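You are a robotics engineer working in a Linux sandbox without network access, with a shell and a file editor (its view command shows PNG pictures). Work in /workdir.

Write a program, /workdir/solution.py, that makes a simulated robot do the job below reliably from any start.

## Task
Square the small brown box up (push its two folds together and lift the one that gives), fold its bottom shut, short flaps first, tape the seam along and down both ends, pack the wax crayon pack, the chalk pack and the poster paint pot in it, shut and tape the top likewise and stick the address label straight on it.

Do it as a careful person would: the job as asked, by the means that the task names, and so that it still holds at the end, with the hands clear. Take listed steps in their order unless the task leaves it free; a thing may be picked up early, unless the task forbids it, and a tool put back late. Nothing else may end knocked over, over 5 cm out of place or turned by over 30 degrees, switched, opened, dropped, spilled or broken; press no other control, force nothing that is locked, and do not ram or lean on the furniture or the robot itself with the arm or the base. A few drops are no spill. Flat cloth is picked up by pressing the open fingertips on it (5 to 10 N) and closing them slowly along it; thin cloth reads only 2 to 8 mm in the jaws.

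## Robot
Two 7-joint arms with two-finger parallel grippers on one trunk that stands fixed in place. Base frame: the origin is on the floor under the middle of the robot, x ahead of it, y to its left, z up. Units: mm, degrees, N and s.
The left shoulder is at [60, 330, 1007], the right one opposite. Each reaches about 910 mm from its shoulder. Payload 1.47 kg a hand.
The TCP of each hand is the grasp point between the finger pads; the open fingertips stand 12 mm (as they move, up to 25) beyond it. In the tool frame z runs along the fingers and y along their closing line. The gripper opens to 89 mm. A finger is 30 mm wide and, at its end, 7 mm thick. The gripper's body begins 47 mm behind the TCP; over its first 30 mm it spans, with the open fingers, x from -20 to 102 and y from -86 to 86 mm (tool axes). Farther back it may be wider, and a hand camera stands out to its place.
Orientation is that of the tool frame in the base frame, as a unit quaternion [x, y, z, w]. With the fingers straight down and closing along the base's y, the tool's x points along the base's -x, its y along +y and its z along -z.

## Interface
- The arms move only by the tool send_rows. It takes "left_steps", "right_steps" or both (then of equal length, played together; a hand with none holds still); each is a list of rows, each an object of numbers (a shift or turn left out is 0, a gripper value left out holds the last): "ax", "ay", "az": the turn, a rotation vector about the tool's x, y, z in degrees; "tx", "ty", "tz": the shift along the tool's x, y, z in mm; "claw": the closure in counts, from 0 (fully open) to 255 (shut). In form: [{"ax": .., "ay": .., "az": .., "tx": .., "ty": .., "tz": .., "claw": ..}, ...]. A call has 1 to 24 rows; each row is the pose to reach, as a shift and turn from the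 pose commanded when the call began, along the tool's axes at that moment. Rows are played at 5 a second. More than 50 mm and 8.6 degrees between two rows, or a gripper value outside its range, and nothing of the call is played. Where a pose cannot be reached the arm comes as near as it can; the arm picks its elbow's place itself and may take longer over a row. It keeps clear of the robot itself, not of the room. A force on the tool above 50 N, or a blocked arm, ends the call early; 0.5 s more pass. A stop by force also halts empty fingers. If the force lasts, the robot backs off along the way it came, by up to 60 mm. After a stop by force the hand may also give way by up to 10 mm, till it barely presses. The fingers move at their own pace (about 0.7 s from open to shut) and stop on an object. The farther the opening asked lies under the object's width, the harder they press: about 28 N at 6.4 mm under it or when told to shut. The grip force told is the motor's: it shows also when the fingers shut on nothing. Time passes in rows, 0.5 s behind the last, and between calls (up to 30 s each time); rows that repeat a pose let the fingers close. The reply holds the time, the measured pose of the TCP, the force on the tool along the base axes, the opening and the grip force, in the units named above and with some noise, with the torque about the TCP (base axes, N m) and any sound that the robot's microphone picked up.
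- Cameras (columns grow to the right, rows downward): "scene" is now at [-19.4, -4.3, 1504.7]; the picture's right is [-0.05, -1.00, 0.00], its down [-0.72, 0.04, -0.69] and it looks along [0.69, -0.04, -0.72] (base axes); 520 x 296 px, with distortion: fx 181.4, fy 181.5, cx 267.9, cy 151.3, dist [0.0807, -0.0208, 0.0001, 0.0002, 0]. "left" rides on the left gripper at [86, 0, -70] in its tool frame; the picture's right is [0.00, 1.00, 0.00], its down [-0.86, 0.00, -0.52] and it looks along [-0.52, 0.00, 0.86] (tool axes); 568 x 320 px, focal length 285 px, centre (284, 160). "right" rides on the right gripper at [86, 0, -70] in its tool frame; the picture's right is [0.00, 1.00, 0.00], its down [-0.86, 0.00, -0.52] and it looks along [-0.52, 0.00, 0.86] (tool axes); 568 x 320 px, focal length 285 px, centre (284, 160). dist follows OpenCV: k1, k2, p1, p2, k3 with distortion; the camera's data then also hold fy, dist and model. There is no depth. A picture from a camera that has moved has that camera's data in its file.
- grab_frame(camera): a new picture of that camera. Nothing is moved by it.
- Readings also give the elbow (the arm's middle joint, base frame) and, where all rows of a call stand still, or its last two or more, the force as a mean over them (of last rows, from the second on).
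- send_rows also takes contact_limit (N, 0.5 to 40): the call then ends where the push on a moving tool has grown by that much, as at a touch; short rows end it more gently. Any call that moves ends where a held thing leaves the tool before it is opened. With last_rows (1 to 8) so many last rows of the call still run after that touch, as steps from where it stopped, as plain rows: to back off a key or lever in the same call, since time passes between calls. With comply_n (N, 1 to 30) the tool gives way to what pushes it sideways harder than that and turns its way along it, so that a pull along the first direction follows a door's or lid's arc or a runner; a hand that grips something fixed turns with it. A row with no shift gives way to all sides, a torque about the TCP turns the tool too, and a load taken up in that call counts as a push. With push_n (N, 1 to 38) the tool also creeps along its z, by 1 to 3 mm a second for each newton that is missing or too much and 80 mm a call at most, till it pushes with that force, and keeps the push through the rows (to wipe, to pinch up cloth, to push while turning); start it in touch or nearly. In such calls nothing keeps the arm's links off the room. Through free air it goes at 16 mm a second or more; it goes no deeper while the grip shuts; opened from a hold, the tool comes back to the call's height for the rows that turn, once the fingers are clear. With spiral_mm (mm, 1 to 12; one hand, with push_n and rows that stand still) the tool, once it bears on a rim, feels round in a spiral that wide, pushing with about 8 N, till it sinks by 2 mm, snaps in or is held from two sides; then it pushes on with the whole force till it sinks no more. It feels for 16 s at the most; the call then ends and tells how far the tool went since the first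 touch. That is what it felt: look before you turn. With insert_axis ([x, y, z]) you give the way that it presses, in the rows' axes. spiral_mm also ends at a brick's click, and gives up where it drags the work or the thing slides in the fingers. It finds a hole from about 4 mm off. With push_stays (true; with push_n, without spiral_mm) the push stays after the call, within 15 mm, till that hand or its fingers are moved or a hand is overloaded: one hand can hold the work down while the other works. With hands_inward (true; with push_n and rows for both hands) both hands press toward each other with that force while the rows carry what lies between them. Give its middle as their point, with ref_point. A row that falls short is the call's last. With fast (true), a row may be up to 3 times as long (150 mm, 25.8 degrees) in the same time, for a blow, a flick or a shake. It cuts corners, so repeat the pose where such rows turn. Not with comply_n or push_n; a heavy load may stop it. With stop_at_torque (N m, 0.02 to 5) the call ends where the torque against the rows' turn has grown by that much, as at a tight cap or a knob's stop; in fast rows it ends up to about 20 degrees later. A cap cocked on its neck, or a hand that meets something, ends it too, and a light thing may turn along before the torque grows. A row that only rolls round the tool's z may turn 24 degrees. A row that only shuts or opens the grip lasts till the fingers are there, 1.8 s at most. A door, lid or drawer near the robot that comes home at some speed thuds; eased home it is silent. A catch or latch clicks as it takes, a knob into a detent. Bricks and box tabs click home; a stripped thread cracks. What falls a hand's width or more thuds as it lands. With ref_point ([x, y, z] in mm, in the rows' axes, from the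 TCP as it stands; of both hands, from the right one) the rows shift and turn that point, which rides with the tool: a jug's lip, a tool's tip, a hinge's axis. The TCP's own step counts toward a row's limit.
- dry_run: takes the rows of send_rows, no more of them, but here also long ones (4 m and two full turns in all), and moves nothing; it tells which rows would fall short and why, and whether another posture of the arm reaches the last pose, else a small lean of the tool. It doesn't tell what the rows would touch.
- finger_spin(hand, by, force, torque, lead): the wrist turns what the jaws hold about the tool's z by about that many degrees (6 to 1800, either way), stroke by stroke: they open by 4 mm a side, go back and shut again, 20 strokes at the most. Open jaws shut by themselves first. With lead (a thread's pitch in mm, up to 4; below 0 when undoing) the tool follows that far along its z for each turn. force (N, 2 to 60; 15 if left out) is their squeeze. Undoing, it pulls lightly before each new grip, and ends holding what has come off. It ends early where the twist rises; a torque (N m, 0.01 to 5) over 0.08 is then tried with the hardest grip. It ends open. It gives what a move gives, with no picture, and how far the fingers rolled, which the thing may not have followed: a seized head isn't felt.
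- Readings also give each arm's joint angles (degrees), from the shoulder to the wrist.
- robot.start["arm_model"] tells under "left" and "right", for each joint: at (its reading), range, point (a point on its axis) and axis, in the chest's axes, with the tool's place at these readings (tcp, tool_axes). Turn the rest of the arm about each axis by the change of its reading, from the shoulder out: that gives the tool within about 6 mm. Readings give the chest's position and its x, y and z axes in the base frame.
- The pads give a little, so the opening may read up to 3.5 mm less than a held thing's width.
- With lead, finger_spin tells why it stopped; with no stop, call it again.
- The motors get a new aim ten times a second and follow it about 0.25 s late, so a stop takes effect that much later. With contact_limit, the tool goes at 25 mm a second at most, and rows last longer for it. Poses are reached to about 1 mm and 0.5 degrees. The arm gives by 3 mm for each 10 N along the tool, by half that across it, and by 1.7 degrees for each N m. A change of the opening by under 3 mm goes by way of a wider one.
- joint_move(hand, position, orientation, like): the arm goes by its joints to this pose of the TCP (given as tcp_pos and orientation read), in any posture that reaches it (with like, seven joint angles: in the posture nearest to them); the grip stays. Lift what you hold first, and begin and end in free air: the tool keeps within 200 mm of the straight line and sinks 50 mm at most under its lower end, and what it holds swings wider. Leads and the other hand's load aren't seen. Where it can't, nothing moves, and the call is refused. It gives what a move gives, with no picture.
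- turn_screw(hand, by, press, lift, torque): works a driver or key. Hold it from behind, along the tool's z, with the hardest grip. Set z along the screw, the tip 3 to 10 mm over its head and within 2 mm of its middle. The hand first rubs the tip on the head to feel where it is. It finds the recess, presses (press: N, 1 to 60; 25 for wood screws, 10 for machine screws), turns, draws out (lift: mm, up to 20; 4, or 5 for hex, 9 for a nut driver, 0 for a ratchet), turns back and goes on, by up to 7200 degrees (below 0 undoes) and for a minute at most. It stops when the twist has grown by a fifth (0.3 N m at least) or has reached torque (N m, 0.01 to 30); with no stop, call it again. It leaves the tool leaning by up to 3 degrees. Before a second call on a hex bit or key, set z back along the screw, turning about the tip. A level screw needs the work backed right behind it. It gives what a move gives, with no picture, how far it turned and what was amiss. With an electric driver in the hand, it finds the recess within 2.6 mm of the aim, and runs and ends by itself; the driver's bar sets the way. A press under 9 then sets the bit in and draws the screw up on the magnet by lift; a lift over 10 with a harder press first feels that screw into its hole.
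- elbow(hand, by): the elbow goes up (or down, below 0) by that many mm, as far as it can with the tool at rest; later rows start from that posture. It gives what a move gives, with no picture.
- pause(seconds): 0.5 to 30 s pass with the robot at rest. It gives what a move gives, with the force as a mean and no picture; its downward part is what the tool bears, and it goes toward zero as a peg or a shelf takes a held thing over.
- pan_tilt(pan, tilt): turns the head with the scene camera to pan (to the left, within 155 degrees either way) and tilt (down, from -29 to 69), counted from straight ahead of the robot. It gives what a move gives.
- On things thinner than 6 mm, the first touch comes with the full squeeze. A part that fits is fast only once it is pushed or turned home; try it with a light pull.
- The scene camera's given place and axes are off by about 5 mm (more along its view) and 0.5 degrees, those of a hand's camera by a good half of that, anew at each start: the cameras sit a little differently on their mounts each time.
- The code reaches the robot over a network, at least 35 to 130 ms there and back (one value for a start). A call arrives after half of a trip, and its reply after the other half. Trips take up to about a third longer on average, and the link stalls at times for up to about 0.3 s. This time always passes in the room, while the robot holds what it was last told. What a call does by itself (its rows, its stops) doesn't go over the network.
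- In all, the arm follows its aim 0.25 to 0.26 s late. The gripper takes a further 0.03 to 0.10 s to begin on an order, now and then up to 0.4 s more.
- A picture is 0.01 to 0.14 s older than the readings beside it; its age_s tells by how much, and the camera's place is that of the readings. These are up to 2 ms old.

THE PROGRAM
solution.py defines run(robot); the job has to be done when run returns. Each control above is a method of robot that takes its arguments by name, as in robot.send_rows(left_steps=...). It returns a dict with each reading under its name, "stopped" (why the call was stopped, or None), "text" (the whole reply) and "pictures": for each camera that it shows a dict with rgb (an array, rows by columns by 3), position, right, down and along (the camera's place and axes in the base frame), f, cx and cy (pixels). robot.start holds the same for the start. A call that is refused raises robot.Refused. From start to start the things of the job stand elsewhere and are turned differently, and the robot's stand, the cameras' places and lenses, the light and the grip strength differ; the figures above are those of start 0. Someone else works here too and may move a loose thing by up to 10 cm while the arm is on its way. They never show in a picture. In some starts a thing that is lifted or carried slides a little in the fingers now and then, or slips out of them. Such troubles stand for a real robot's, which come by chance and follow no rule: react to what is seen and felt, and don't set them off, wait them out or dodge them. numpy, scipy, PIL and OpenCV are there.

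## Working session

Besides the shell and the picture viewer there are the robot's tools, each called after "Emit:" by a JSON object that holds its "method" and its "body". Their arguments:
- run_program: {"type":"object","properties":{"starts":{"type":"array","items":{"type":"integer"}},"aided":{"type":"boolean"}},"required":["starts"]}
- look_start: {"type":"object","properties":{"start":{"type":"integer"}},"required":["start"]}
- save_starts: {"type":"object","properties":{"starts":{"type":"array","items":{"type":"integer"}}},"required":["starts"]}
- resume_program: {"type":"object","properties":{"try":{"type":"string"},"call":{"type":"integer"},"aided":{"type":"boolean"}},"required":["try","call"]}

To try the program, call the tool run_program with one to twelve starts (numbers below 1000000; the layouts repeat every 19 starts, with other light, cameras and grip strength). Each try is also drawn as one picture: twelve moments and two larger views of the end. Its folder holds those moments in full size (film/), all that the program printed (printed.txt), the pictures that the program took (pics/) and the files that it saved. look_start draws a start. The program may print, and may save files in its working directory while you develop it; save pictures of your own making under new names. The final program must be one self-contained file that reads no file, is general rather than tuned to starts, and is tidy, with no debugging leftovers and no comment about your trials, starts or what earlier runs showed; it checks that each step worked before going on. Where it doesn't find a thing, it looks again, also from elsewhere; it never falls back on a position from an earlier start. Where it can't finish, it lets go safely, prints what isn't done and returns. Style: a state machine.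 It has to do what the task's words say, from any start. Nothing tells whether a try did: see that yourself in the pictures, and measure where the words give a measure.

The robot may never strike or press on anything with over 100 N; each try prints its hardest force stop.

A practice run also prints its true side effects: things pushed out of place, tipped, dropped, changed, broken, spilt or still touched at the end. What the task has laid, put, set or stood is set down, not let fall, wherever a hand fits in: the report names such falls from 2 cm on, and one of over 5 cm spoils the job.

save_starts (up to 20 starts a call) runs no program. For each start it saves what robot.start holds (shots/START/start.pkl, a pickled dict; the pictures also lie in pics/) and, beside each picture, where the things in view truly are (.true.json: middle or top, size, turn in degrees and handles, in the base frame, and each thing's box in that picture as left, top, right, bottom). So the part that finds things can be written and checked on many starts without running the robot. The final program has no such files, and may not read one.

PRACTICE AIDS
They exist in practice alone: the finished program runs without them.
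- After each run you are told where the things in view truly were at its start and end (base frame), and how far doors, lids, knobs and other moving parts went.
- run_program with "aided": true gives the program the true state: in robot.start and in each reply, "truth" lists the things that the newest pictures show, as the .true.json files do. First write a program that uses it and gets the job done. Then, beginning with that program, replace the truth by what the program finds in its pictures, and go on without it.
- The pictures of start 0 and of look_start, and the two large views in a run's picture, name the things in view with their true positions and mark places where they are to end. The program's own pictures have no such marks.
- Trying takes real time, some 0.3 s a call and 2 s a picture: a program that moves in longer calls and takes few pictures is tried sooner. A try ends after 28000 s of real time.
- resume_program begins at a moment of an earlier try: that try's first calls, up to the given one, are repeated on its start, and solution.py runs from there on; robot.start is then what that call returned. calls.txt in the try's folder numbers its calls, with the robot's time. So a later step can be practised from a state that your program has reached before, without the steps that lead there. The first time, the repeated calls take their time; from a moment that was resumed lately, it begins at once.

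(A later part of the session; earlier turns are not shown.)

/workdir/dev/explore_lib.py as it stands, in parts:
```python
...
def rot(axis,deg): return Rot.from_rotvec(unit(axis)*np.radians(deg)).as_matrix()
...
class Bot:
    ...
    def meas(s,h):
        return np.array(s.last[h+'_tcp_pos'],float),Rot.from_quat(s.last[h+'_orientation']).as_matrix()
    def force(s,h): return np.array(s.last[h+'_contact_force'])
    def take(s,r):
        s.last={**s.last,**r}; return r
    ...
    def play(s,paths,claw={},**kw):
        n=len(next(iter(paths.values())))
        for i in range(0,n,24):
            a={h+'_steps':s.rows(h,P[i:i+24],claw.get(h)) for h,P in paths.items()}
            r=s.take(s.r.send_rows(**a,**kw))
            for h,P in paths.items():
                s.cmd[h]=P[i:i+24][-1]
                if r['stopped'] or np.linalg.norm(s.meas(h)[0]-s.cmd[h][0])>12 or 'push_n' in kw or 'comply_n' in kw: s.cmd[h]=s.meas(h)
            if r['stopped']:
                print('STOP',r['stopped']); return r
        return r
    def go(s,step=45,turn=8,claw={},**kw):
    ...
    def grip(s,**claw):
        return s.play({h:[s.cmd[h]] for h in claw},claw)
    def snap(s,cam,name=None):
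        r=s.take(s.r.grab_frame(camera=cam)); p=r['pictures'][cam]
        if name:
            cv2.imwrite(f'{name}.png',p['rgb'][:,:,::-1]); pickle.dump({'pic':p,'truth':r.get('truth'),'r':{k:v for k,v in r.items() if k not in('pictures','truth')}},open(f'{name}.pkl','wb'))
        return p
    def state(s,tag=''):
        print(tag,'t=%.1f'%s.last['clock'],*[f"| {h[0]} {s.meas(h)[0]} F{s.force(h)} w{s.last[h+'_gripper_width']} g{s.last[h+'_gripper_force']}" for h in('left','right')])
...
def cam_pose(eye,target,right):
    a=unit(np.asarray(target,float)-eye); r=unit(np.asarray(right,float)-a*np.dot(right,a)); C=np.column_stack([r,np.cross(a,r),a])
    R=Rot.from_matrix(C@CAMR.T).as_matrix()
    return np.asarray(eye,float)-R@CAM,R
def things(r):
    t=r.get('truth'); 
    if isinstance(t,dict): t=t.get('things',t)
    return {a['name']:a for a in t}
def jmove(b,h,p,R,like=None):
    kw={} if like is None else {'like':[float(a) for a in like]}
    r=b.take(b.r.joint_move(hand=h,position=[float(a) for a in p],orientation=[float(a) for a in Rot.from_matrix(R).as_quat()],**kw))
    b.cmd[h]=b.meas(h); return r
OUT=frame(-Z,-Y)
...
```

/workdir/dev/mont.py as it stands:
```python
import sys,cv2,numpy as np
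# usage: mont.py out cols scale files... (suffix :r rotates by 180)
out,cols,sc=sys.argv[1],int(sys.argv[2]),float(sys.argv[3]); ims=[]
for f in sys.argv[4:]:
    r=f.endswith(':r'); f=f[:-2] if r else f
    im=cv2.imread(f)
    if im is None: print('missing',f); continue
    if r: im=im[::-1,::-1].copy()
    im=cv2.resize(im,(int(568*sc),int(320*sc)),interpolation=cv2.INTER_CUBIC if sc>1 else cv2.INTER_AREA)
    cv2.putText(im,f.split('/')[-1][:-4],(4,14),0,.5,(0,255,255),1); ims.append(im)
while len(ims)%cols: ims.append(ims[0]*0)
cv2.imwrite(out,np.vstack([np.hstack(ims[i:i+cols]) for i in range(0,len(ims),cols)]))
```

```bash
cd /workdir; d=$(ls -d runs/* | tail -1); cd $d; cat printed.txt | cut -c1-250 | head -20; python3 ../../dev/mont.py /workdir/m.png 3 1.2 l0.png r0.png r10.png r45.png r90.png film/09*
```

```text
 t=10.9 | l [663.  -49.8 804. ] F[ 0.  -0.9 -0.1] w0.0 g22.3 | r [ 666.  -464.9  805. ] F[-0.6  0.6 -0.7] w0.2 g22.9
STOP stopped in row 2 (left hand): the force on the tool changed by as much as was asked; the commanded pose now lies on the row's line, as far along as the tool got
ltouch t=13.6 | l [663.4 -50.6 760.6] F[ 0.4 -0.5  0.9] w0.0 g22.4 | r [ 666.  -464.8  805.4] F[-0.6  0.   0.6] w0.2 g22.8
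STOP stopped in row 2 (right hand): the force on the tool changed by as much as was asked; the commanded pose now lies on the row's line, as far along as the tool got
rtouch t=16.5 | l [662.6 -49.9 760.6] F[0.  0.8 1.1] w0.0 g22.9 | r [ 665.3 -466.1  759.4] F[-0.2  0.  -0.5] w0.2 g22.7
up t=17.7 | l [662.4 -50.8 762.6] F[ 0.2 -0.1 -0.1] w0.0 g22.7 | r [ 665.4 -464.7  760.3] F[ 0.1 -0.1 -0.3] w0.2 g23.0
lin t=18.6 | l [662.7 -60.4 761.8] F[-0.2 -0.8  0. ] w0.0 g22.5 | r [ 665.4 -465.4  760.6] F[ 0.  -0.9  0. ] w0.2 g22.9
box[673.0, -185.0, 734.0] yaw-90.0 tilt0; le wa=2; ri wa=2; le bo fl=0; ba wa=178; le to fl=0; ri to fl=-0; fr bo fl=0; ba bo fl=0; fr to fl=0
STOP stopped in row 1 (right hand): the force on the tool changed by as much as was asked; the commanded pose now lies on the row's line, as far along as the tool got
rin t=20.4 | l [663.8 -57.2 761.2] F[ 0.3  1.4 -0.8] w0.0 g22.4 | r [ 665.5 -447.5  760.4] F[ 1.3 -1.7  1.1] w0.2 g22.9
box[674.0, -179.0, 734.0] yaw-90.0 tilt0; ri wa=2; le wa=2; le bo fl=0; ba wa=178; ri to fl=-0; le to fl=0; ba bo fl=0; fr bo fl=0; ba to fl=0
5 t=21.5 | l [663.9 -56.5 761.2] F[0.2 2.4 0.3] w0.0 g22.8 | r [ 665.6 -445.8  773.8] F[ 0.4 -3.4 -0.1] w0.2 g22.7
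box[674.0, -177.0, 738.0] yaw-90.0 tilt2; ri wa=2; le wa=2; le bo fl=0; ba wa=178; ri to fl=-0; le to fl=0; ba bo fl=0; fr bo fl=0; ba to fl=0
10 t=22.5 | l [664.3 -55.8 761.3] F[-0.1  3.6  0.7] w0.0 g22.3 | r [ 665.6 -444.6  787.4] F[ 0.7 -3.9  0.4] w0.2 g22.3
box[674.0, -177.0, 742.0] yaw-90.0 tilt4; le wa=2; ri wa=2; le bo fl=0; ba wa=178; ri to fl=-0; le to fl=0; fr bo fl=0; ba bo fl=0; ba to fl=0; fr to fl=0
20 t=24.1 | l [664.6 -54.2 761.3] F[-0.4  5.4  0.2] w0.0 g22.8 | r [ 665.7 -439.8  812.7] F[ 0.4 -5.9  0.7] w0.2 g22.3
box[675.0, -175.0, 749.0] yaw-90.0 tilt8; le wa=2; ri wa=2; le bo fl=0; ba wa=178; ri to fl=-0; le to fl=0; fr bo fl=0; ba bo fl=0; ba to fl=0; fr to fl=0
30 t=25.4 | l [665.2 -52.2 761.4] F[0.6 7.7 2. ] w0.0 g22.5 | r [ 666.5 -432.6  837.9] F[-0.4 -8.6  1.3] w0.2 g22.6
box[676.0, -171.0, 757.0] yaw-90.0 tilt12; le wa=2; ri wa=2; le bo fl=0; ba wa=178; le to fl=0; ri to fl=-0; fr bo fl=0; ba bo fl=0; fr to fl=0; ba to fl=0
45 t=26.8 | l [666.7 -47.1 760.8] F[-1.6 13.   2.4] w0.0 g22.5 | r [ 665.1 -417.   873.7] F[  0.8 -16.6   5.6] w0.2 g22.2
```

View /workdir/m.png

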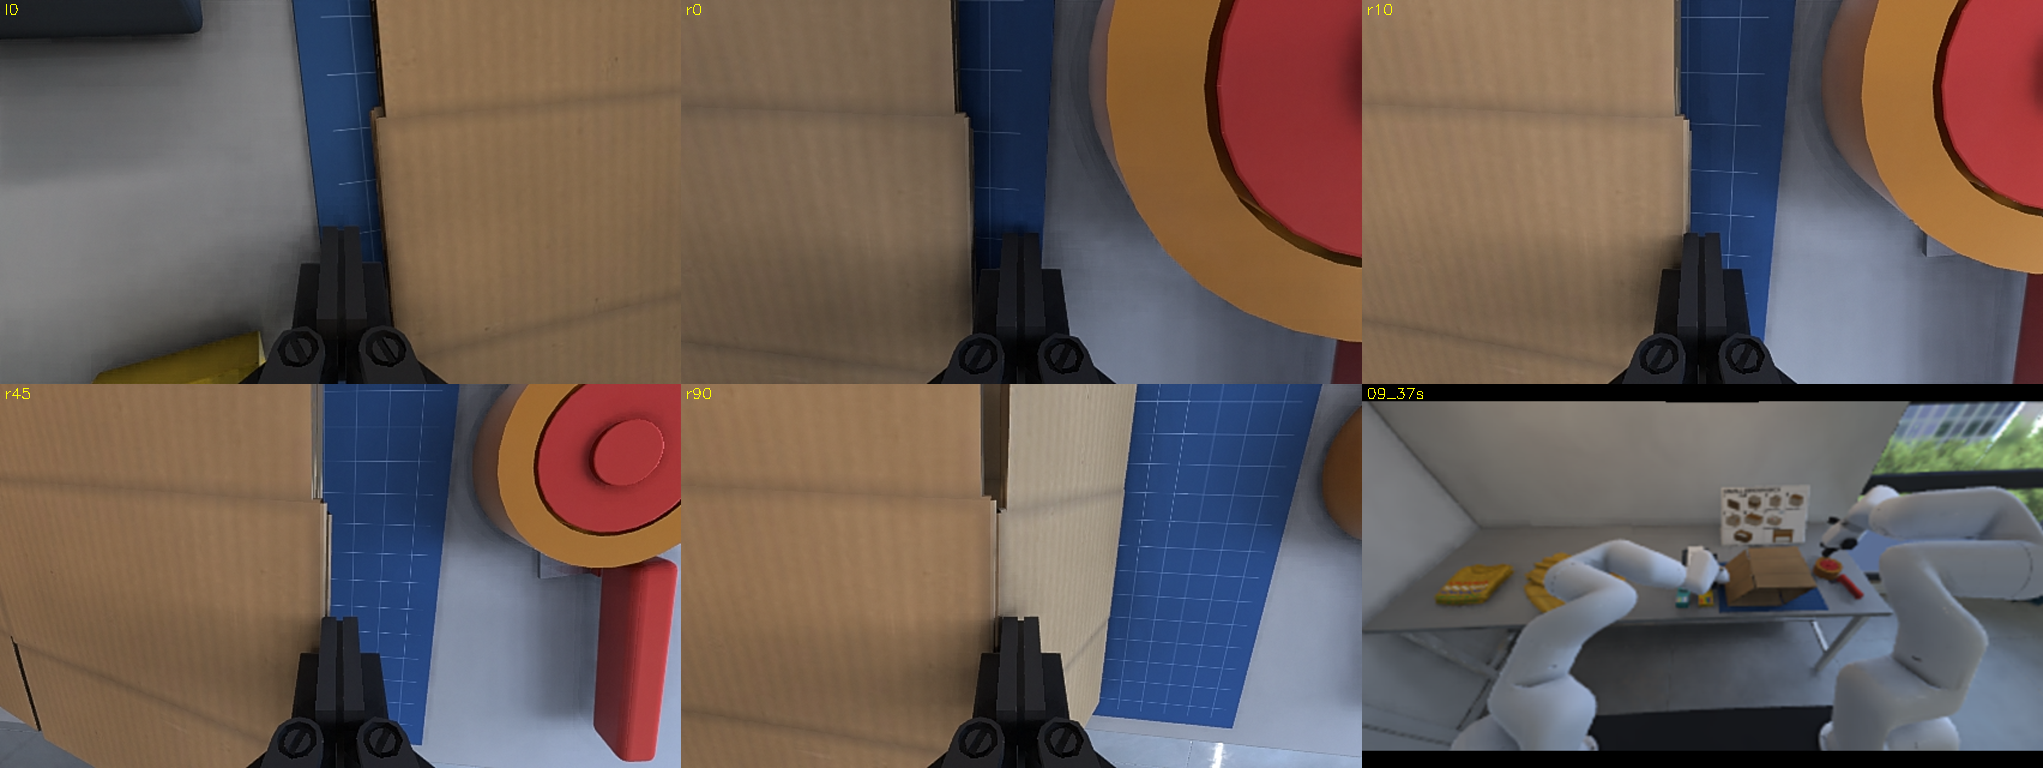

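```bash
cd /workdir; cat >> dev/explore_lib.py <<'E'
def gunstate(r):
    T=things(r)
    return [ {k:v for k,v in t.items() if k not in('box','foot_top_z')} for n,t in T.items() if 'tape' in n]
def wrench(b,h):
    r=b.take(b.r.pause(seconds=1)); print('   F',b.force(h),'T',r[h+'_torque'],'w',r[h+'_gripper_width'],r[h+'_gripper_force'])
E
cat > dev/e4.py <<'E'
def run(robot):
    b=Bot(robot)
    jmove(b,'left',[480,150,1000],OUT,[0,0,0,90,0,90,0])
    Rg=rot(Z,10)@OUT
    u,v=rot(Z,10)@X,rot(Z,10)@Y
    roller=np.array([854,-575.3,759]); g=roller-190*u+33*v
    jmove(b,'right',g+[0,0,150],Rg,[0,0,0,90,0,90,0])
    b.grip(right=130)
    b.snap('right'); print(gunstate(b.last))
    b.go(right=(g+[0,0,2],Rg),step=20); b.state('down'); wrench(b,'right')
    b.grip(right=255); wrench(b,'right')
    b.go(right=(g+[0,0,60],Rg),step=10); b.state('up'); wrench(b,'right'); b.snap('right','a1'); print(gunstate(b.last))
    b.go(right=(g+[-50,50,200],Rg),step=20); b.state('up'); wrench(b,'right'); print(gunstate(b.last))
    def gp(c,az,th):
        # roller centre c, tool z azimuth az, handle leaning forward by th
        zt=rot(Z,az)@X; w=-zt; u0=-Z; v0=np.cross(w,u0)
        t=np.radians(th); u=u0*np.cos(t)+v0*np.sin(t); v=np.cross(w,u)
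        return np.asarray(c,float)+(-190*u+33*v), np.column_stack([u,-v,-w])
    b.go(right=gp([700,-300,830],60,0),step=25); b.state('upright'); wrench(b,'right'); print(b.last['right_joint angles']); b.snap('scene','s1'); print(gunstate(b.last))
    b.go(left=cam_pose([560,-80,900],[660,-280,770],rot(Z,-60)@-Y)); b.state(); b.snap('left','a2'); print(gunstate(b.last))
    b.go(right=gp([700,-300,770],60,0),step=25)
    b.go(right=gp([700,-300,740],60,0),contact_limit=8); b.state('touch'); wrench(b,'right'); b.snap('left','a3'); print(gunstate(b.last))
    d=rot(Z,150)@X
    p,R=b.cmd['right']; p=p-[0,0,3]
    b.go(right=(p,R)); wrench(b,'right')
    for k in range(1,5):
        r=b.go(right=(p+d*25*k,R),step=5); b.state(k); print(r['right_torque']); b.snap('left','b%d'%k); print(gunstate(b.last))
    print(r['text'])
    print(b.last['truth'])
E
cat dev/explore_lib.py dev/e4.py > solution.py
```

```text
(no output)
```

Emit:
{"method": "run_program", "body": {"starts": [16], "aided": true}}

```text
start 16: the program ran to its end; ended at 49 s after 32 calls; force stops 0; side effects: parcel gun is still touched; picture: runs/006_start16/film.png
truly, at the start (base frame, mm): small brown box middle [673.0, -185.0, 734.0], turned -90.0 degrees; wax crayon pack middle [598.0, 2.0, 741.0], turned -87.0 degrees; small brown box inside top [628.0, -185.0, 810.0], turned -90.0 degrees; chalk pack middle [593.0, 90.0, 748.0], turned -94.0 degrees; poster paint pot middle [687.0, 173.0, 758.0], turned -54.0 degrees; address label middle [803.0, 40.0, 805.0], turned -90.0 degrees; small brown box front bottom flap middle [584.0, -185.0, 734.0], turned to 0.0 degrees (shut 90.0, open 0.0); small brown box left bottom flap middle [588.0, -150.0, 740.0], turned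 to 0.0 degrees (shut 90.0, open 0.0); small brown box back bottom flap middle [584.0, -335.0, 743.0], turned to 0.0 degrees (shut 90.0, open 0.0); small brown box left wall middle [673.0, -150.0, 740.0], turned to 2.0 degrees (shut 90.0, open 0.0); label feeder middle [804.0, 40.0, 767.0], turned -90.0 degrees; small brown box back wall middle [673.0, -335.0, 743.0], turned to 178.0 degrees (shut 90.0, open 0.0)
truly, at the end (base frame, mm): wax crayon pack middle [598.0, 2.0, 741.0], turned -87.0 degrees; small brown box inside top [628.0, -185.0, 810.0], turned -90.0 degrees; address label middle [803.0, 40.0, 805.0], turned -90.0 degrees; small brown box left bottom flap middle [588.0, -150.0, 740.0], turned to 0.0 degrees (shut 90.0, open 0.0); red tape gun middle [672.0, -247.0, 874.0], turned 60.0 degrees; small brown box front bottom flap middle [584.0, -185.0, 734.0], turned to 0.0 degrees (shut 90.0, open 0.0); small brown box left wall middle [673.0, -150.0, 740.0], turned to 2.0 degrees (shut 90.0, open 0.0); small brown box left top flap middle [758.0, -150.0, 740.0], turned to 0.3 degrees (shut 90.0, open 0.0); small brown box back wall middle [673.0, -335.0, 743.0], turned to 178.0 degrees (shut 90.0, open 0.0); small brown box back bottom flap middle [584.0, -335.0, 743.0], turned to 0.0 degrees (shut 90.0, open 0.0); small brown box back top flap middle [762.0, -335.0, 743.0], turned to 0.0 degrees (shut 90.0, open 0.0); label feeder middle [804.0, 40.0, 767.0], turned -90.0 degrees; box leaflet middle [1072.0, -300.0, 863.0], turned -90.0 degrees
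truly, parts that move: small brown box front bottom flap turns from 90 (shut) to 0 (open) degrees: 0 at the start, 0 to 0 on the way, 0 at the end; small brown box left bottom flap turns from 90 (shut) to 0 (open) degrees: 0 at the start, 0 to 0 on the way, 0 at the end; small brown box back bottom flap turns from 90 (shut) to 0 (open) degrees: 0 at the start, 0 to 0 on the way, 0 at the end; small brown box left wall turns from 90 (shut) to 0 (open) degrees: 2 at the start, 2 to 2 on the way, 2 at the end; small brown box back wall turns from 90 (shut) to 0 (open) degrees: 178 at the start, 178 to 178 on the way, 178 at the end; small brown box back top flap turns from 90 (shut) to 0 (open) degrees: 0 at the start, 0 to 0 on the way, 0 at the end; small brown box front top flap turns from 90 (shut) to 0 (open) degrees: 0 at the start, 0 to 0 on the way, 0 at the end; small brown box right wall turns from 90 (shut) to 0 (open) degrees: 2 at the start, 2 to 2 on the way, 2 at the end
'centre': [687.0, 173.0, 758.0], 'size': [48.0, 48.0, 56.0], 'yaw': -54.0, 'tilt': 0, 'foot_top_z': [730.0, 786.0]}, {'name': 'address label', 'centre': [803.0, 40.0, 805.0], 'size': [70.0, 164.0, 0.0], 'yaw': -90.0, 'tilt': 0, 'foot_top_z': [804.0, 806.0]}, {'name': 'small brown box left bottom flap', 'centre': [588.0, -150.0, 740.0], 'handles': [[558.0, -174.0, 741.0]], 'moves': 'turns', 'axis': [0.0, -1.0, 0.04], 'pivot': [626.0, -150.0, 740.0], 'now': 0.0, 'shut_open': [90.0, 0.0]}, {'name': 'red tape gun', 'centre': [672.0, -247.0, 874.0], 'size': [307.0, 125.0, 58.0], 'yaw': 60.0, 'tilt': 129, 'foot_top_z': [735.0, 1012.0], 'handles': [[628.0, -289.0, 947.0]]}, {'name': 'small brown box front bottom flap', 'centre': [584.0, -185.0, 734.0], 'handles': [[554.0, -150.0, 734.0]], 'moves':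 'turns', 'axis': [0.0, 1.0, 0.0], 'pivot': [622.0, -185.0, 734.0], 'now': 0.0, 'shut_open': [90.0, 0.0]}, {'name': 'small brown box left wall', 'centre': [673.0, -150.0, 740.0], 'moves': 'turns', 'axis': [-1.0, 0.0, 0.0], 'pivot': [673.0, -225.0, 741.0], 'now': 2.0, 'shut_open': [90.0, 0.0]}, {'name': 'small brown box left top flap', 'centre': [758.0, -150.0, 740.0], 'handles': [[788.0, -150.0, 740.0]], 'moves': 'turns', 'axis': [0.0, 1.0, -0.04], 'pivot': [720.0, -150.0, 740.0], 'now': 0.3, 'shut_open': [90.0, 0.0]}, {'name': 'small brown box back wall', 'centre': [673.0, -335.0, 743.0], 'moves': 'turns', 'axis': [-1.0, 0.0, 0.0], 'pivot': [673.0, -445.0, 741.0], 'now': 178.0, 'shut_open': [90.0, 0.0]}, {'name': 'small brown box back bottom flap', 'centre': [584.0, -335.0, 743.0], 'handles': [[554.0, -371.0, 743.0]], 'moves': 'turns', 'axis': [0.0, -1.0, 0.0], 'pivot': [622.0, -335.0, 743.0], 'now': 0.0, 'shut_open': [90.0, 0.0]}, {'name': 'small brown box right bottom flap', 'centre': [588.0, -370.0, 736.0], 'handles': [[558.0, -346.0, 736.0]], 'moves': 'turns', 'axis': [0.0, 1.0, -0.03], 'pivot': [626.0, -370.0, 736.0], 'now': -0.0, 'shut_open': [90.0, 0.0]}, {'name': 'small brown box back top flap', 'centre': [762.0, -335.0, 743.0], 'handles': [[791.0, -335.0, 743.0]], 'moves': 'turns', 'axis': [0.0, 1.0, 0.0], 'pivot': [724.0, -335.0, 743.0], 'now': 0.0, 'shut_open': [90.0, 0.0]}, {'name': 'label feeder', 'centre': [804.0, 40.0, 767.0], 'size': [120.0, 118.0, 75.0], 'yaw': -90.0, 'tilt': 0, 'foot_top_z': [730.0, 805.0]}, {'name': 'box leaflet', 'centre': [1072.0, -300.0, 863.0], 'size': [420.0, 193.0, 265.0], 'yaw': -90.0, 'tilt': 0, 'foot_top_z': [730.0, 995.0]}]
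```

```bash
cd /workdir; d=$(ls -d runs/* | tail -1); cd $d; cat printed.txt | cut -c1-350 | head -50; python3 ../../dev/mont.py /workdir/m.png 3 1.2 a1.png s1.png a2.png a3.png b?.png
```

```text
[{'name': 'red tape gun', 'centre': [707.0, -551.0, 759.0], 'size': [307.0, 125.0, 58.0], 'yaw': 10.0, 'tilt': 0, 'handles': [[618.0, -585.0, 759.0]]}]
down t=10.7 | l [479.8 150.2 999.7] F[0.1 0.6 0.6] w88.8 g0.0 | r [ 661.5 -576.3  761.1] F[0.6 0.2 0.1] w43.2 g0.2
   F [-0.5 -0.6  0. ] T [-0.02, 0.01, 0.02] w 43.2 0.0
   F [ 0.1 -0.1  0.2] T [-0.09, -0.16, 0.01] w 22.1 27.6
up t=17.1 | l [479.9 150.1 999.6] F[-0.2 -0.4  0.3] w88.8 g0.0 | r [ 660.4 -574.8  819.7] F[-0.7  0.1 -3.4] w22.1 g27.5
   F [-0.5  0.4 -4.7] T [-0.15, 0.26, 0.0] w 22.1 27.9
[{'name': 'red tape gun', 'centre': [707.0, -549.0, 815.0], 'size': [307.0, 125.0, 58.0], 'yaw': 10.0, 'tilt': 4, 'handles': [[618.0, -582.0, 821.0]]}]
up t=21.0 | l [480.  150.1 999.7] F[ 0.3 -0.4  0.4] w88.8 g0.1 | r [ 610.  -523.3  957.9] F[ 2.  -2.1 -6.5] w21.5 g28.6
   F [ 0.2  0.  -4.1] T [-0.12, 0.26, 0.01] w 22.0 27.5
[{'name': 'red tape gun', 'centre': [660.0, -498.0, 929.0], 'size': [307.0, 125.0, 58.0], 'yaw': 10.0, 'tilt': 37, 'handles': [[590.0, -527.0, 986.0]]}]
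upright t=28.0 | l [ 480.   149.5 1000. ] F[ 0.4 -0.3 -0.1] w88.8 g0.1 | r [ 728.1 -315.1 1017.7] F[ 0.4 -0.4 -5.3] w22.0 g27.7
   F [ 0.6  0.5 -3.7] T [-0.11, 0.19, -0.02] w 22.0 27.7
[-64.3, 55.7, 66.6, 96.9, 57.8, 46.5, 57.3]
[{'name': 'red tape gun', 'centre': [758.0, -299.0, 964.0], 'size': [307.0, 125.0, 58.0], 'yaw': 60.0, 'tilt': 127, 'handles': [[715.0, -339.0, 1039.0]]}]
 t=33.8 | l [ 592.1 -146.6  817.3] F[-0.5 -0.3  0.6] w88.8 g0.0 | r [ 728.5 -315.4 1017.6] F[ 0.7 -0.3 -4.4] w22.0 g28.0
[{'name': 'red tape gun', 'centre': [758.0, -299.0, 964.0], 'size': [307.0, 125.0, 58.0], 'yaw': 60.0, 'tilt': 127, 'handles': [[715.0, -339.0, 1039.0]]}]
touch t=37.0 | l [ 591.8 -146.5  817.3] F[-0.2  0.   0.4] w88.8 g0.1 | r [ 729.6 -315.2  929.7] F[-1.1  0.9 -1.6] w22.0 g28.1
   F [-0.2 -0.6  2.7] T [0.52, 0.0, 0.02] w 22.0 28.4
[{'name': 'red tape gun', 'centre': [759.0, -298.0, 876.0], 'size': [307.0, 125.0, 58.0], 'yaw': 60.0, 'tilt': 128, 'handles': [[716.0, -339.0, 950.0]]}]
   F [-0.3 -1.4  4.9] T [0.74, 0.01, 0.04] w 22.0 27.6
1 t=42.9 | l [ 591.7 -146.6  817.4] F[-0.6 -0.2  0.3] w88.8 g0.0 | r [ 708.4 -302.7  927.3] F[ 0.5 -0.1  4.2] w22.0 g28.3
[0.7, -0.16, -0.08]
[{'name': 'red tape gun', 'centre': [739.0, -285.0, 875.0], 'size': [307.0, 125.0, 58.0], 'yaw': 60.0, 'tilt': 129, 'handles': [[695.0, -327.0, 948.0]]}]
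2 t=44.6 | l [ 591.8 -146.5  817.4] F[-1.   0.9  0.1] w88.8 g0.0 | r [ 686.4 -289.6  927.4] F[2.6 0.1 2.9] w22.0 g28.0
[0.62, -0.08, -0.1]
[{'name': 'red tape gun', 'centre': [717.0, -272.0, 875.0], 'size': [307.0, 125.0, 58.0], 'yaw': 60.0, 'tilt': 129, 'handles': [[673.0, -314.0, 948.0]]}]
3 t=46.6 | l [ 591.8 -146.6  817.4] F[-0.8  0.1  0.1] w88.8 g0.0 | r [ 664.7 -277.7  927.4] F[0.9 0.9 3.1] w22.0 g27.9
[0.55, -0.1, -0.1]
[{'name': 'red tape gun', 'centre': [695.0, -260.0, 874.0], 'size': [307.0, 125.0, 58.0], 'yaw': 60.0, 'tilt': 128, 'handles': [[651.0, -302.0, 948.0]]}]
4 t=48.4 | l [ 591.8 -146.5  817.3] F[ 0.  -0.2  0.8] w88.8 g0.0 | r [ 642.2 -265.1  926.3] F[ 0.4 -0.2  3.4] w22.0 g27.7
[0.72, -0.17, -0.09]
[{'name': 'red tape gun', 'centre': [672.0, -247.0, 874.0], 'size': [307.0, 125.0, 58.0], 'yaw': 60.0, 'tilt': 129, 'handles': [[628.0, -289.0, 947.0]]}]
clock: 48.4
left_tcp_pos: [591.8, -146.5, 817.3]
left_orientation: [0.604, -0.356, 0.605, 0.377]
left_contact_force: [0.0, -0.2, 0.8]
left_torque: [-0.03, -0.02, 0.01]
left_gripper_width: 88.8
left_gripper_force: 0.0
left_joint angles: [34.5, 49.4, -1.2, 103.7, 148.8, 68.1, -164.2]
left_elbow: [272.7, 185.2, 1159.3]
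right_tcp_pos: [642.2, -265.1, 926.3]
right_orientation: [-0.348, 0.607, 0.356, 0.62]
right_contact_force: [0.4, -0.2, 3.4]
right_torque: [0.72, -0.17, -0.09]
right_gripper_width: 22.0
right_gripper_force: 27.7
right_joint angles: [-74.2, 62.4, 70.4, 118.5, 65.0, 38.3, 36.4]
right_elbow: [181.5, -573.5, 1126.3]
right joints allow a turn about the tool's z of: [140.0, -290.0]
```

View /workdir/m.png

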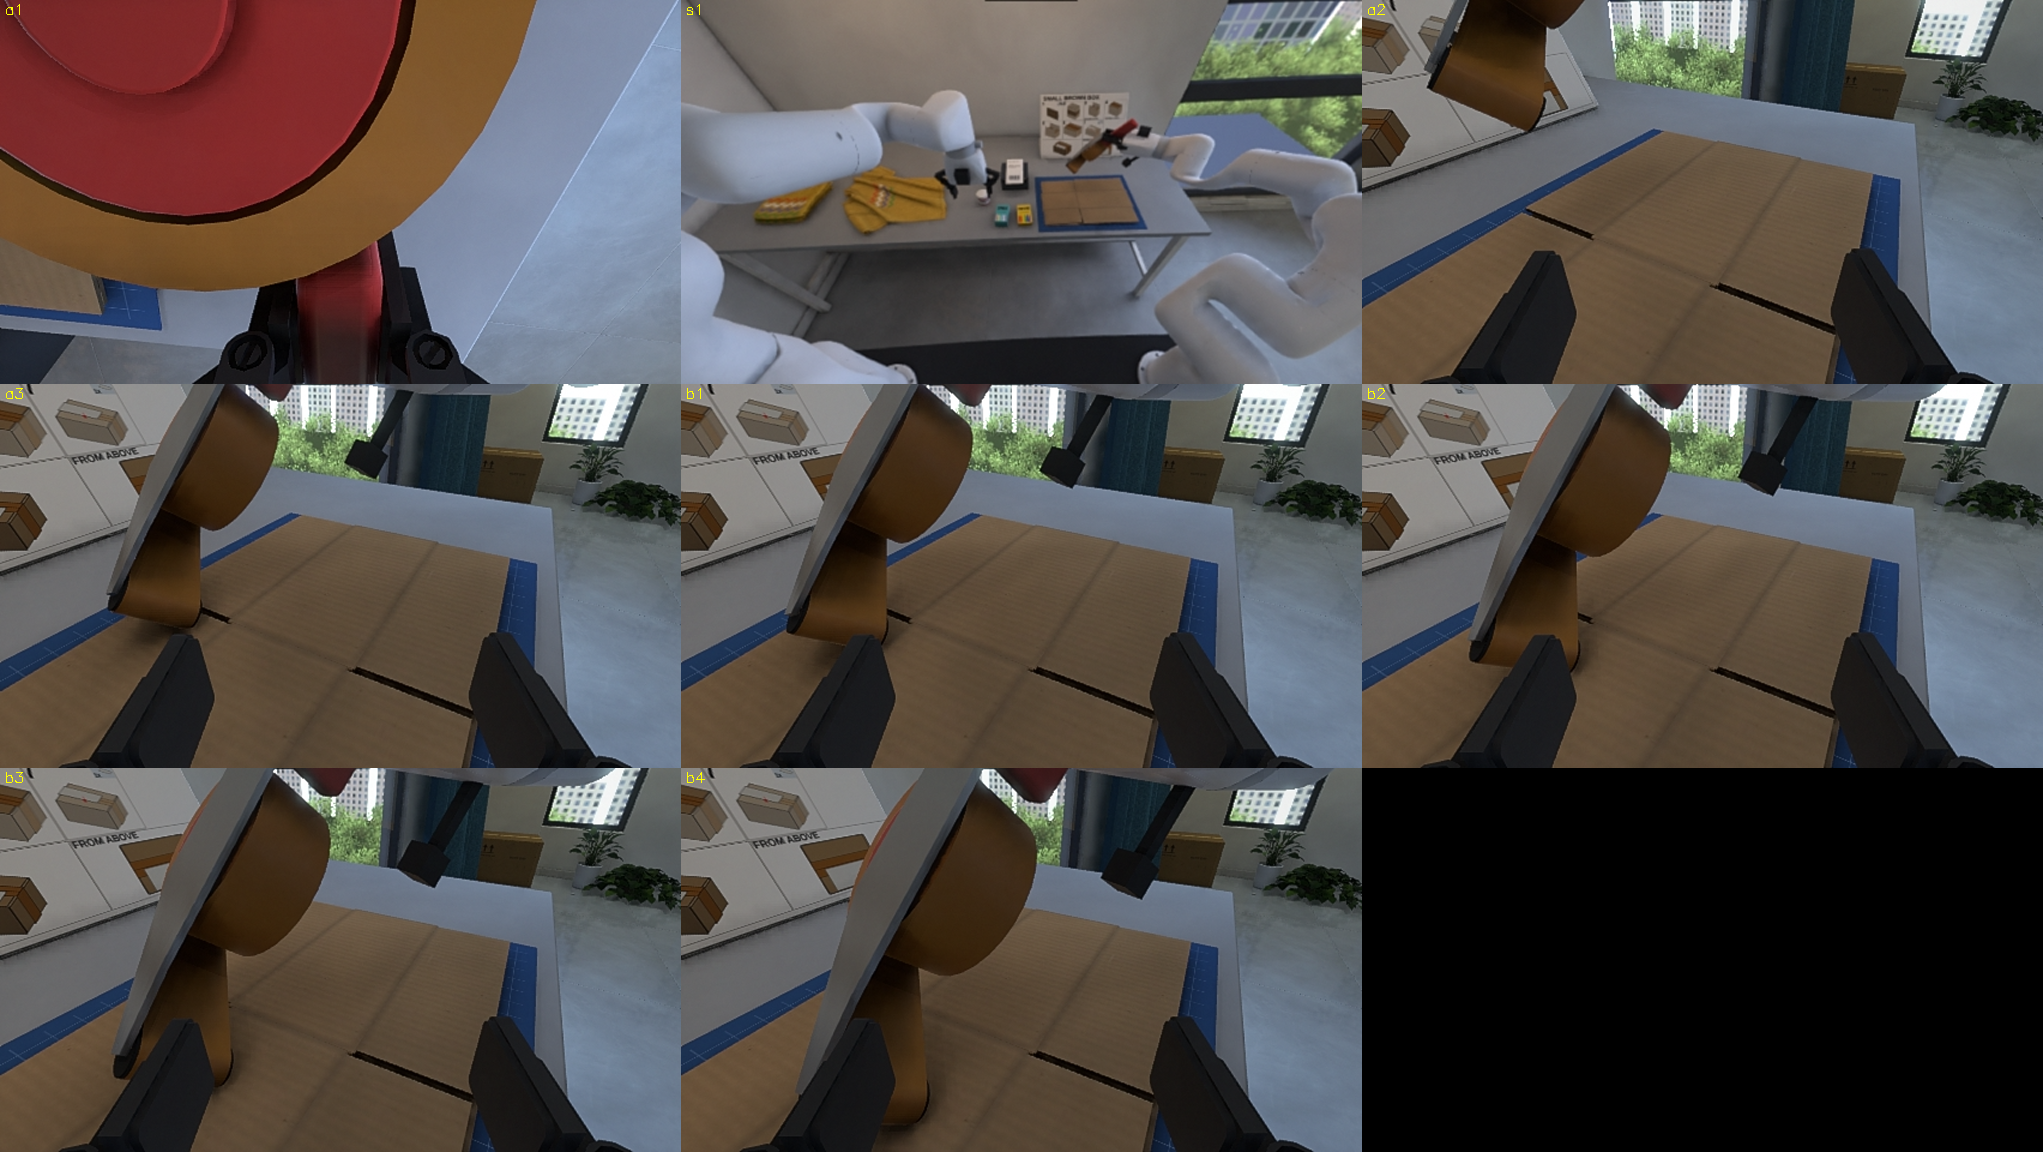

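```bash
cd /workdir; cat >> dev/explore_lib.py <<'E'
def smooth(b,h,p,R,step=20,turn=5,**kw):
    p0,R0=b.cmd[h]; rv=Rot.from_matrix(R0.T@R).as_rotvec(); p=np.asarray(p,float)
    n=max(2,int(np.ceil(1.57*max(np.linalg.norm(p-p0)/step,np.linalg.norm(rv)*57.3/turn))))
    s=(1-np.cos(np.pi*np.arange(1,n+1)/n))/2
    return b.play({h:[(p0+(p-p0)*k,R0@Rot.from_rotvec(rv*k).as_matrix()) for k in s]},**kw)
GU=-178
def gp(c,az,th):
    zt=rot(Z,az)@X; w=-zt; u0=-Z; v0=np.cross(w,u0)
    t=np.radians(th); u=u0*np.cos(t)+v0*np.sin(t); v=np.cross(w,u)
    return np.asarray(c,float)+(GU*u+33*v), np.column_stack([u,-v,-w])
def gs(b):
    print('   gun',[(t['centre'],t['yaw'],t['tilt'],t.get('handles')) for t in gunstate(b.last)],'T',b.last['right_torque'], [l for l in b.last['text'].split('\n') if 'sound' in l or 'hear' in l])
def pickgun(b,roller,yaw):
    Rg=rot(Z,yaw)@OUT
    u,v=rot(Z,yaw)@X,rot(Z,yaw)@Y
    g=np.array(roller)+GU*u+33*v
    jmove(b,'right',g+[0,0,150],Rg,[0,0,0,90,0,90,0])
    b.grip(right=140)
    b.go(right=(g+[0,0,1],Rg),step=20); b.state('down')
    b.grip(right=255)
    smooth(b,'right',g+[0,0,70],rot(u,15)@Rg,10,3); b.state(); b.snap('right','a1'); gs(b)
    smooth(b,'right',g+[0,30,200],rot(Z,-10)@rot(u,80)@Rg,20,6); b.state(); gs(b)
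E
cat > dev/e4.py <<'E'
def run(robot):
    b=Bot(robot)
    jmove(b,'left',[480,150,1000],OUT,[0,0,0,90,0,90,0])
    pickgun(b,[854,-575.3,759],10)
    AZ=60
    smooth(b,'right',*gp([710,-400,830],AZ,0),30,8); b.state('upright'); wrench(b,'right'); print(b.last['right_joint angles']); b.snap('right','s1'); gs(b)
    b.go(left=cam_pose([640,-120,860],[670,-340,770],rot(Z,-80)@-Y)); b.grip(left=255); b.state(); b.snap('left','a2'); gs(b)
    b.go(right=gp([710,-400,765],AZ,0),step=15)
    b.go(right=gp([710,-400,740],AZ,0),contact_limit=8); b.state('touch'); wrench(b,'right'); b.snap('left','a3'); gs(b)
    d=rot(Z,AZ+90)@X
    p,R=b.cmd['right']; p=p-[0,0,3]
    b.go(right=(p,R)); wrench(b,'right')
    for k in range(1,5):
        r=b.go(right=(p+d*25*k,R),step=5); b.state(k); b.snap('left','b%d'%k); gs(b)
    b.go(right=(p+d*100+[0,0,50],R),step=5); b.state('lift'); b.snap('left','b5'); gs(b)
    print([t['name'] for t in b.last['truth']])
E
cat dev/explore_lib.py dev/e4.py > solution.py
```

```text
(no output)
```

Emit:
{"method": "run_program", "body": {"starts": [16], "aided": true}}

```text
start 16: the program crashed; ended at 21 s after 10 calls; force stops 0; side effects: parcel gun is still touched; picture: runs/007_start16/film.png
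truly, at the start (base frame, mm): small brown box middle [673.0, -185.0, 734.0], turned -90.0 degrees; wax crayon pack middle [598.0, 2.0, 741.0], turned -87.0 degrees; small brown box inside top [628.0, -185.0, 810.0], turned -90.0 degrees; chalk pack middle [593.0, 90.0, 748.0], turned -94.0 degrees; poster paint pot middle [687.0, 173.0, 758.0], turned -54.0 degrees; address label middle [803.0, 40.0, 805.0], turned -90.0 degrees; small brown box front bottom flap middle [584.0, -185.0, 734.0], turned to 0.0 degrees (shut 90.0, open 0.0); small brown box left bottom flap middle [588.0, -150.0, 740.0], turned to 0.0 degrees (shut 90.0, open 0.0); small brown box back bottom flap middle [584.0, -335.0, 743.0], turned to 0.0 degrees (shut 90.0, open 0.0); small brown box left wall middle [673.0, -150.0, 740.0], turned to 2.0 degrees (shut 90.0, open 0.0); label feeder middle [804.0, 40.0, 767.0], turned -90.0 degrees; small brown box back wall middle [673.0, -335.0, 743.0], turned to 178.0 degrees (shut 90.0, open 0.0)
truly, at the end (base frame, mm): small brown box middle [673.0, -185.0, 734.0], turned -90.0 degrees; wax crayon pack middle [598.0, 2.0, 741.0], turned -87.0 degrees; small brown box inside top [628.0, -185.0, 810.0], turned -90.0 degrees; chalk pack middle [593.0, 90.0, 748.0], turned -94.0 degrees; poster paint pot middle [687.0, 173.0, 758.0], turned -54.0 degrees; address label middle [803.0, 40.0, 805.0], turned -90.0 degrees; red tape gun middle [706.0, -547.0, 864.0], turned 7.0 degrees; small brown box back wall middle [673.0, -335.0, 743.0], turned to 178.0 degrees (shut 90.0, open 0.0); small brown box back bottom flap middle [584.0, -335.0, 743.0], turned to 0.0 degrees (shut 90.0, open 0.0); small brown box back top flap middle [762.0,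 -335.0, 743.0], turned to 0.0 degrees (shut 90.0, open 0.0); small brown box front bottom flap middle [584.0, -185.0, 734.0], turned to 0.0 degrees (shut 90.0, open 0.0); small brown box left bottom flap middle [588.0, -150.0, 740.0], turned to 0.0 degrees (shut 90.0, open 0.0); small brown box front top flap middle [762.0, -185.0, 734.0], turned to 0.0 degrees (shut 90.0, open 0.0); label feeder middle [804.0, 40.0, 767.0], turned -90.0 degrees; small brown box left wall middle [673.0, -150.0, 740.0], turned to 2.0 degrees (shut 90.0, open 0.0); small brown box left top flap middle [758.0, -150.0, 740.0], turned to 0.0 degrees (shut 90.0, open 0.0)
truly, parts that move: small brown box front bottom flap turns from 90 (shut) to 0 (open) degrees: 0 at the start, 0 to 0 on the way, 0 at the end; small brown box left bottom flap turns from 90 (shut) to 0 (open) degrees: 0 at the start, 0 to 0 on the way, 0 at the end; small brown box back bottom flap turns from 90 (shut) to 0 (open) degrees: 0 at the start, 0 to 0 on the way, 0 at the end; small brown box left wall turns from 90 (shut) to 0 (open) degrees: 2 at the start, 2 to 2 on the way, 2 at the end; small brown box back wall turns from 90 (shut) to 0 (open) degrees: 178 at the start, 178 to 178 on the way, 178 at the end; small brown box back top flap turns from 90 (shut) to 0 (open) degrees: 0 at the start, 0 to 0 on the way, 0 at the end; small brown box front top flap turns from 90 (shut) to 0 (open) degrees: 0 at the start, 0 to 0 on the way, 0 at the end; small brown box left top flap turns from 90 (shut) to 0 (open) degrees: 0 at the start, 0 to 0 on the way, 0 at the end
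down t=12.1 | l [479.9 150.1 999.7] F[ 0.9  0.  -0.9] w88.8 g0.1 | r [ 673.1 -574.9  760.5] F[-0.1 -0.4  0.5] w40.4 g0.1
 t=16.2 | l [480.  150.  999.6] F[ 0.1 -0.4  0.2] w88.8 g0.0 | r [ 672.5 -574.8  828. ] F[-1.   0.7 -3.8] w22.2 g27.8
   gun [([707.0, -552.0, 831.0], 10.0, 15, [[617.0, -584.0, 827.0]])] T [-0.13, 0.2, 0.01] []
 t=18.9 | l [480.  149.9 999.6] F[ 0.9  0.3 -0.1] w88.8 g0.1 | r [ 670.6 -568.   854.6] F[ 0.4  0.5 -5.2] w22.2 g27.8
   gun [([706.0, -547.0, 863.0], 8.0, 28, [[615.0, -575.0, 853.0]])] T [-0.13, 0.23, 0.01] []
Traceback (most recent call last):
  File "solution.py", line 122, in run
    smooth(b,'right',*gp([710,-400,830],AZ,0),30,8); b.state('upright'); wrench(b,'right'); print(b.last['right_joint angles']); b.snap('right','s1'); gs(b)
    ~~~~~~^^^^^^^^^^^^^^^^^^^^^^^^^^^^^^^^^^^^^^^^^
  File "solution.py", line 99, in smooth
    return b.play({h:[(p0+(p-p0)*k,R0@Rot.from_rotvec(rv*k).as_matrix()) for k in s]},**kw)
           ~~~~~~^^^^^^^^^^^^^^^^^^^^^^^^^^^^^^^^^^^^^^^^^^^^^^^^^^^^^^^^^^^^^^^^^^^^^^^^^^
  File "solution.py", line 39, in play
    r=s.take(s.r.send_rows(**a,**kw))
             ~~~~~~~~~~~~~^^^^^^^^^^
Refused: row 1 steps farther than a row can; nothing moved
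```

```bash
cd /workdir; d=$(ls -d runs/* | tail -1); cd $d; cat printed.txt | cut -c1-350 | head -12; python3 ../../dev/mont.py /workdir/m.png 3 1.2 a1.png s1.png a2.png a3.png b?.png
```

```text
down t=12.1 | l [479.9 150.1 999.7] F[ 0.9  0.  -0.9] w88.8 g0.1 | r [ 673.1 -574.9  760.5] F[-0.1 -0.4  0.5] w40.4 g0.1
 t=16.2 | l [480.  150.  999.6] F[ 0.1 -0.4  0.2] w88.8 g0.0 | r [ 672.5 -574.8  828. ] F[-1.   0.7 -3.8] w22.2 g27.8
   gun [([707.0, -552.0, 831.0], 10.0, 15, [[617.0, -584.0, 827.0]])] T [-0.13, 0.2, 0.01] []
 t=18.9 | l [480.  149.9 999.6] F[ 0.9  0.3 -0.1] w88.8 g0.1 | r [ 670.6 -568.   854.6] F[ 0.4  0.5 -5.2] w22.2 g27.8
   gun [([706.0, -547.0, 863.0], 8.0, 28, [[615.0, -575.0, 853.0]])] T [-0.13, 0.23, 0.01] []
Traceback (most recent call last):
  File "solution.py", line 122, in run
    smooth(b,'right',*gp([710,-400,830],AZ,0),30,8); b.state('upright'); wrench(b,'right'); print(b.last['right_joint angles']); b.snap('right','s1'); gs(b)
missing s1.png
missing a2.png
missing a3.png
missing b?.png[ WARN:0@0.023] global loadsave.cpp:275 findDecoder imread_('s1.png'): can't open/read file: check file path/integrity
[ WARN:0@0.023] global loadsave.cpp:275 findDecoder imread_('a2.png'): can't open/read file: check file path/integrity
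[ WARN:0@0.023] global loadsave.cpp:275 findDecoder imread_('a3.png'): can't open/read file: check file path/integrity
[ WARN:0@0.023] global loadsave.cpp:275 findDecoder imread_('b?.png'): can't open/read file: check file path/integrity
```

View /workdir/m.png

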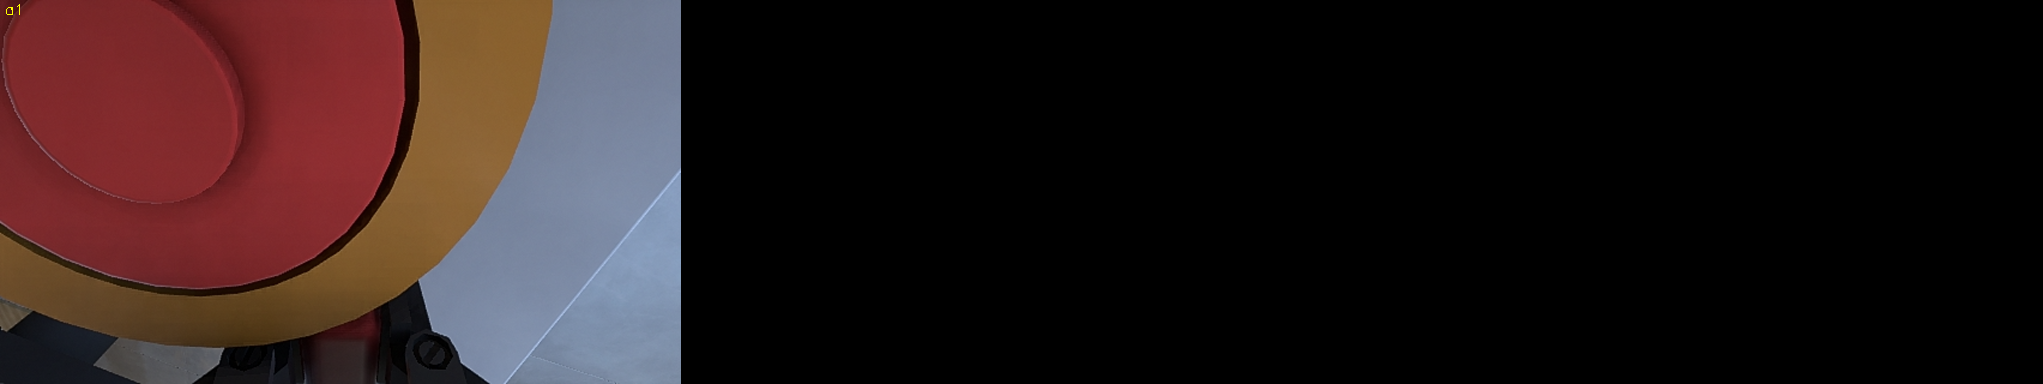

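```bash
cd /workdir; python3 - <<'E'
s=open('dev/explore_lib.py').read()
s=s.replace("smooth(b,'right',g+[0,30,200],rot(Z,-10)@rot(u,80)@Rg,20,6); b.state(); gs(b)","smooth(b,'right',[660,-380,960],rot(u,70)@Rg,25,6); b.state(); gs(b)")
s=s.replace("""            if r['stopped']:
                print""","""                if np.linalg.norm(s.meas(h)[0]-P[i:i+24][-1][0])>25 and not r['stopped']: print('SHORT',h,[l for l in r['text'].split('\\n') if 'row' in l]); return r
            if r['stopped']:
                print""")
open('dev/explore_lib.py','w').write(s)
E
cat dev/explore_lib.py dev/e4.py > solution.py
```

```text
(no output)
```

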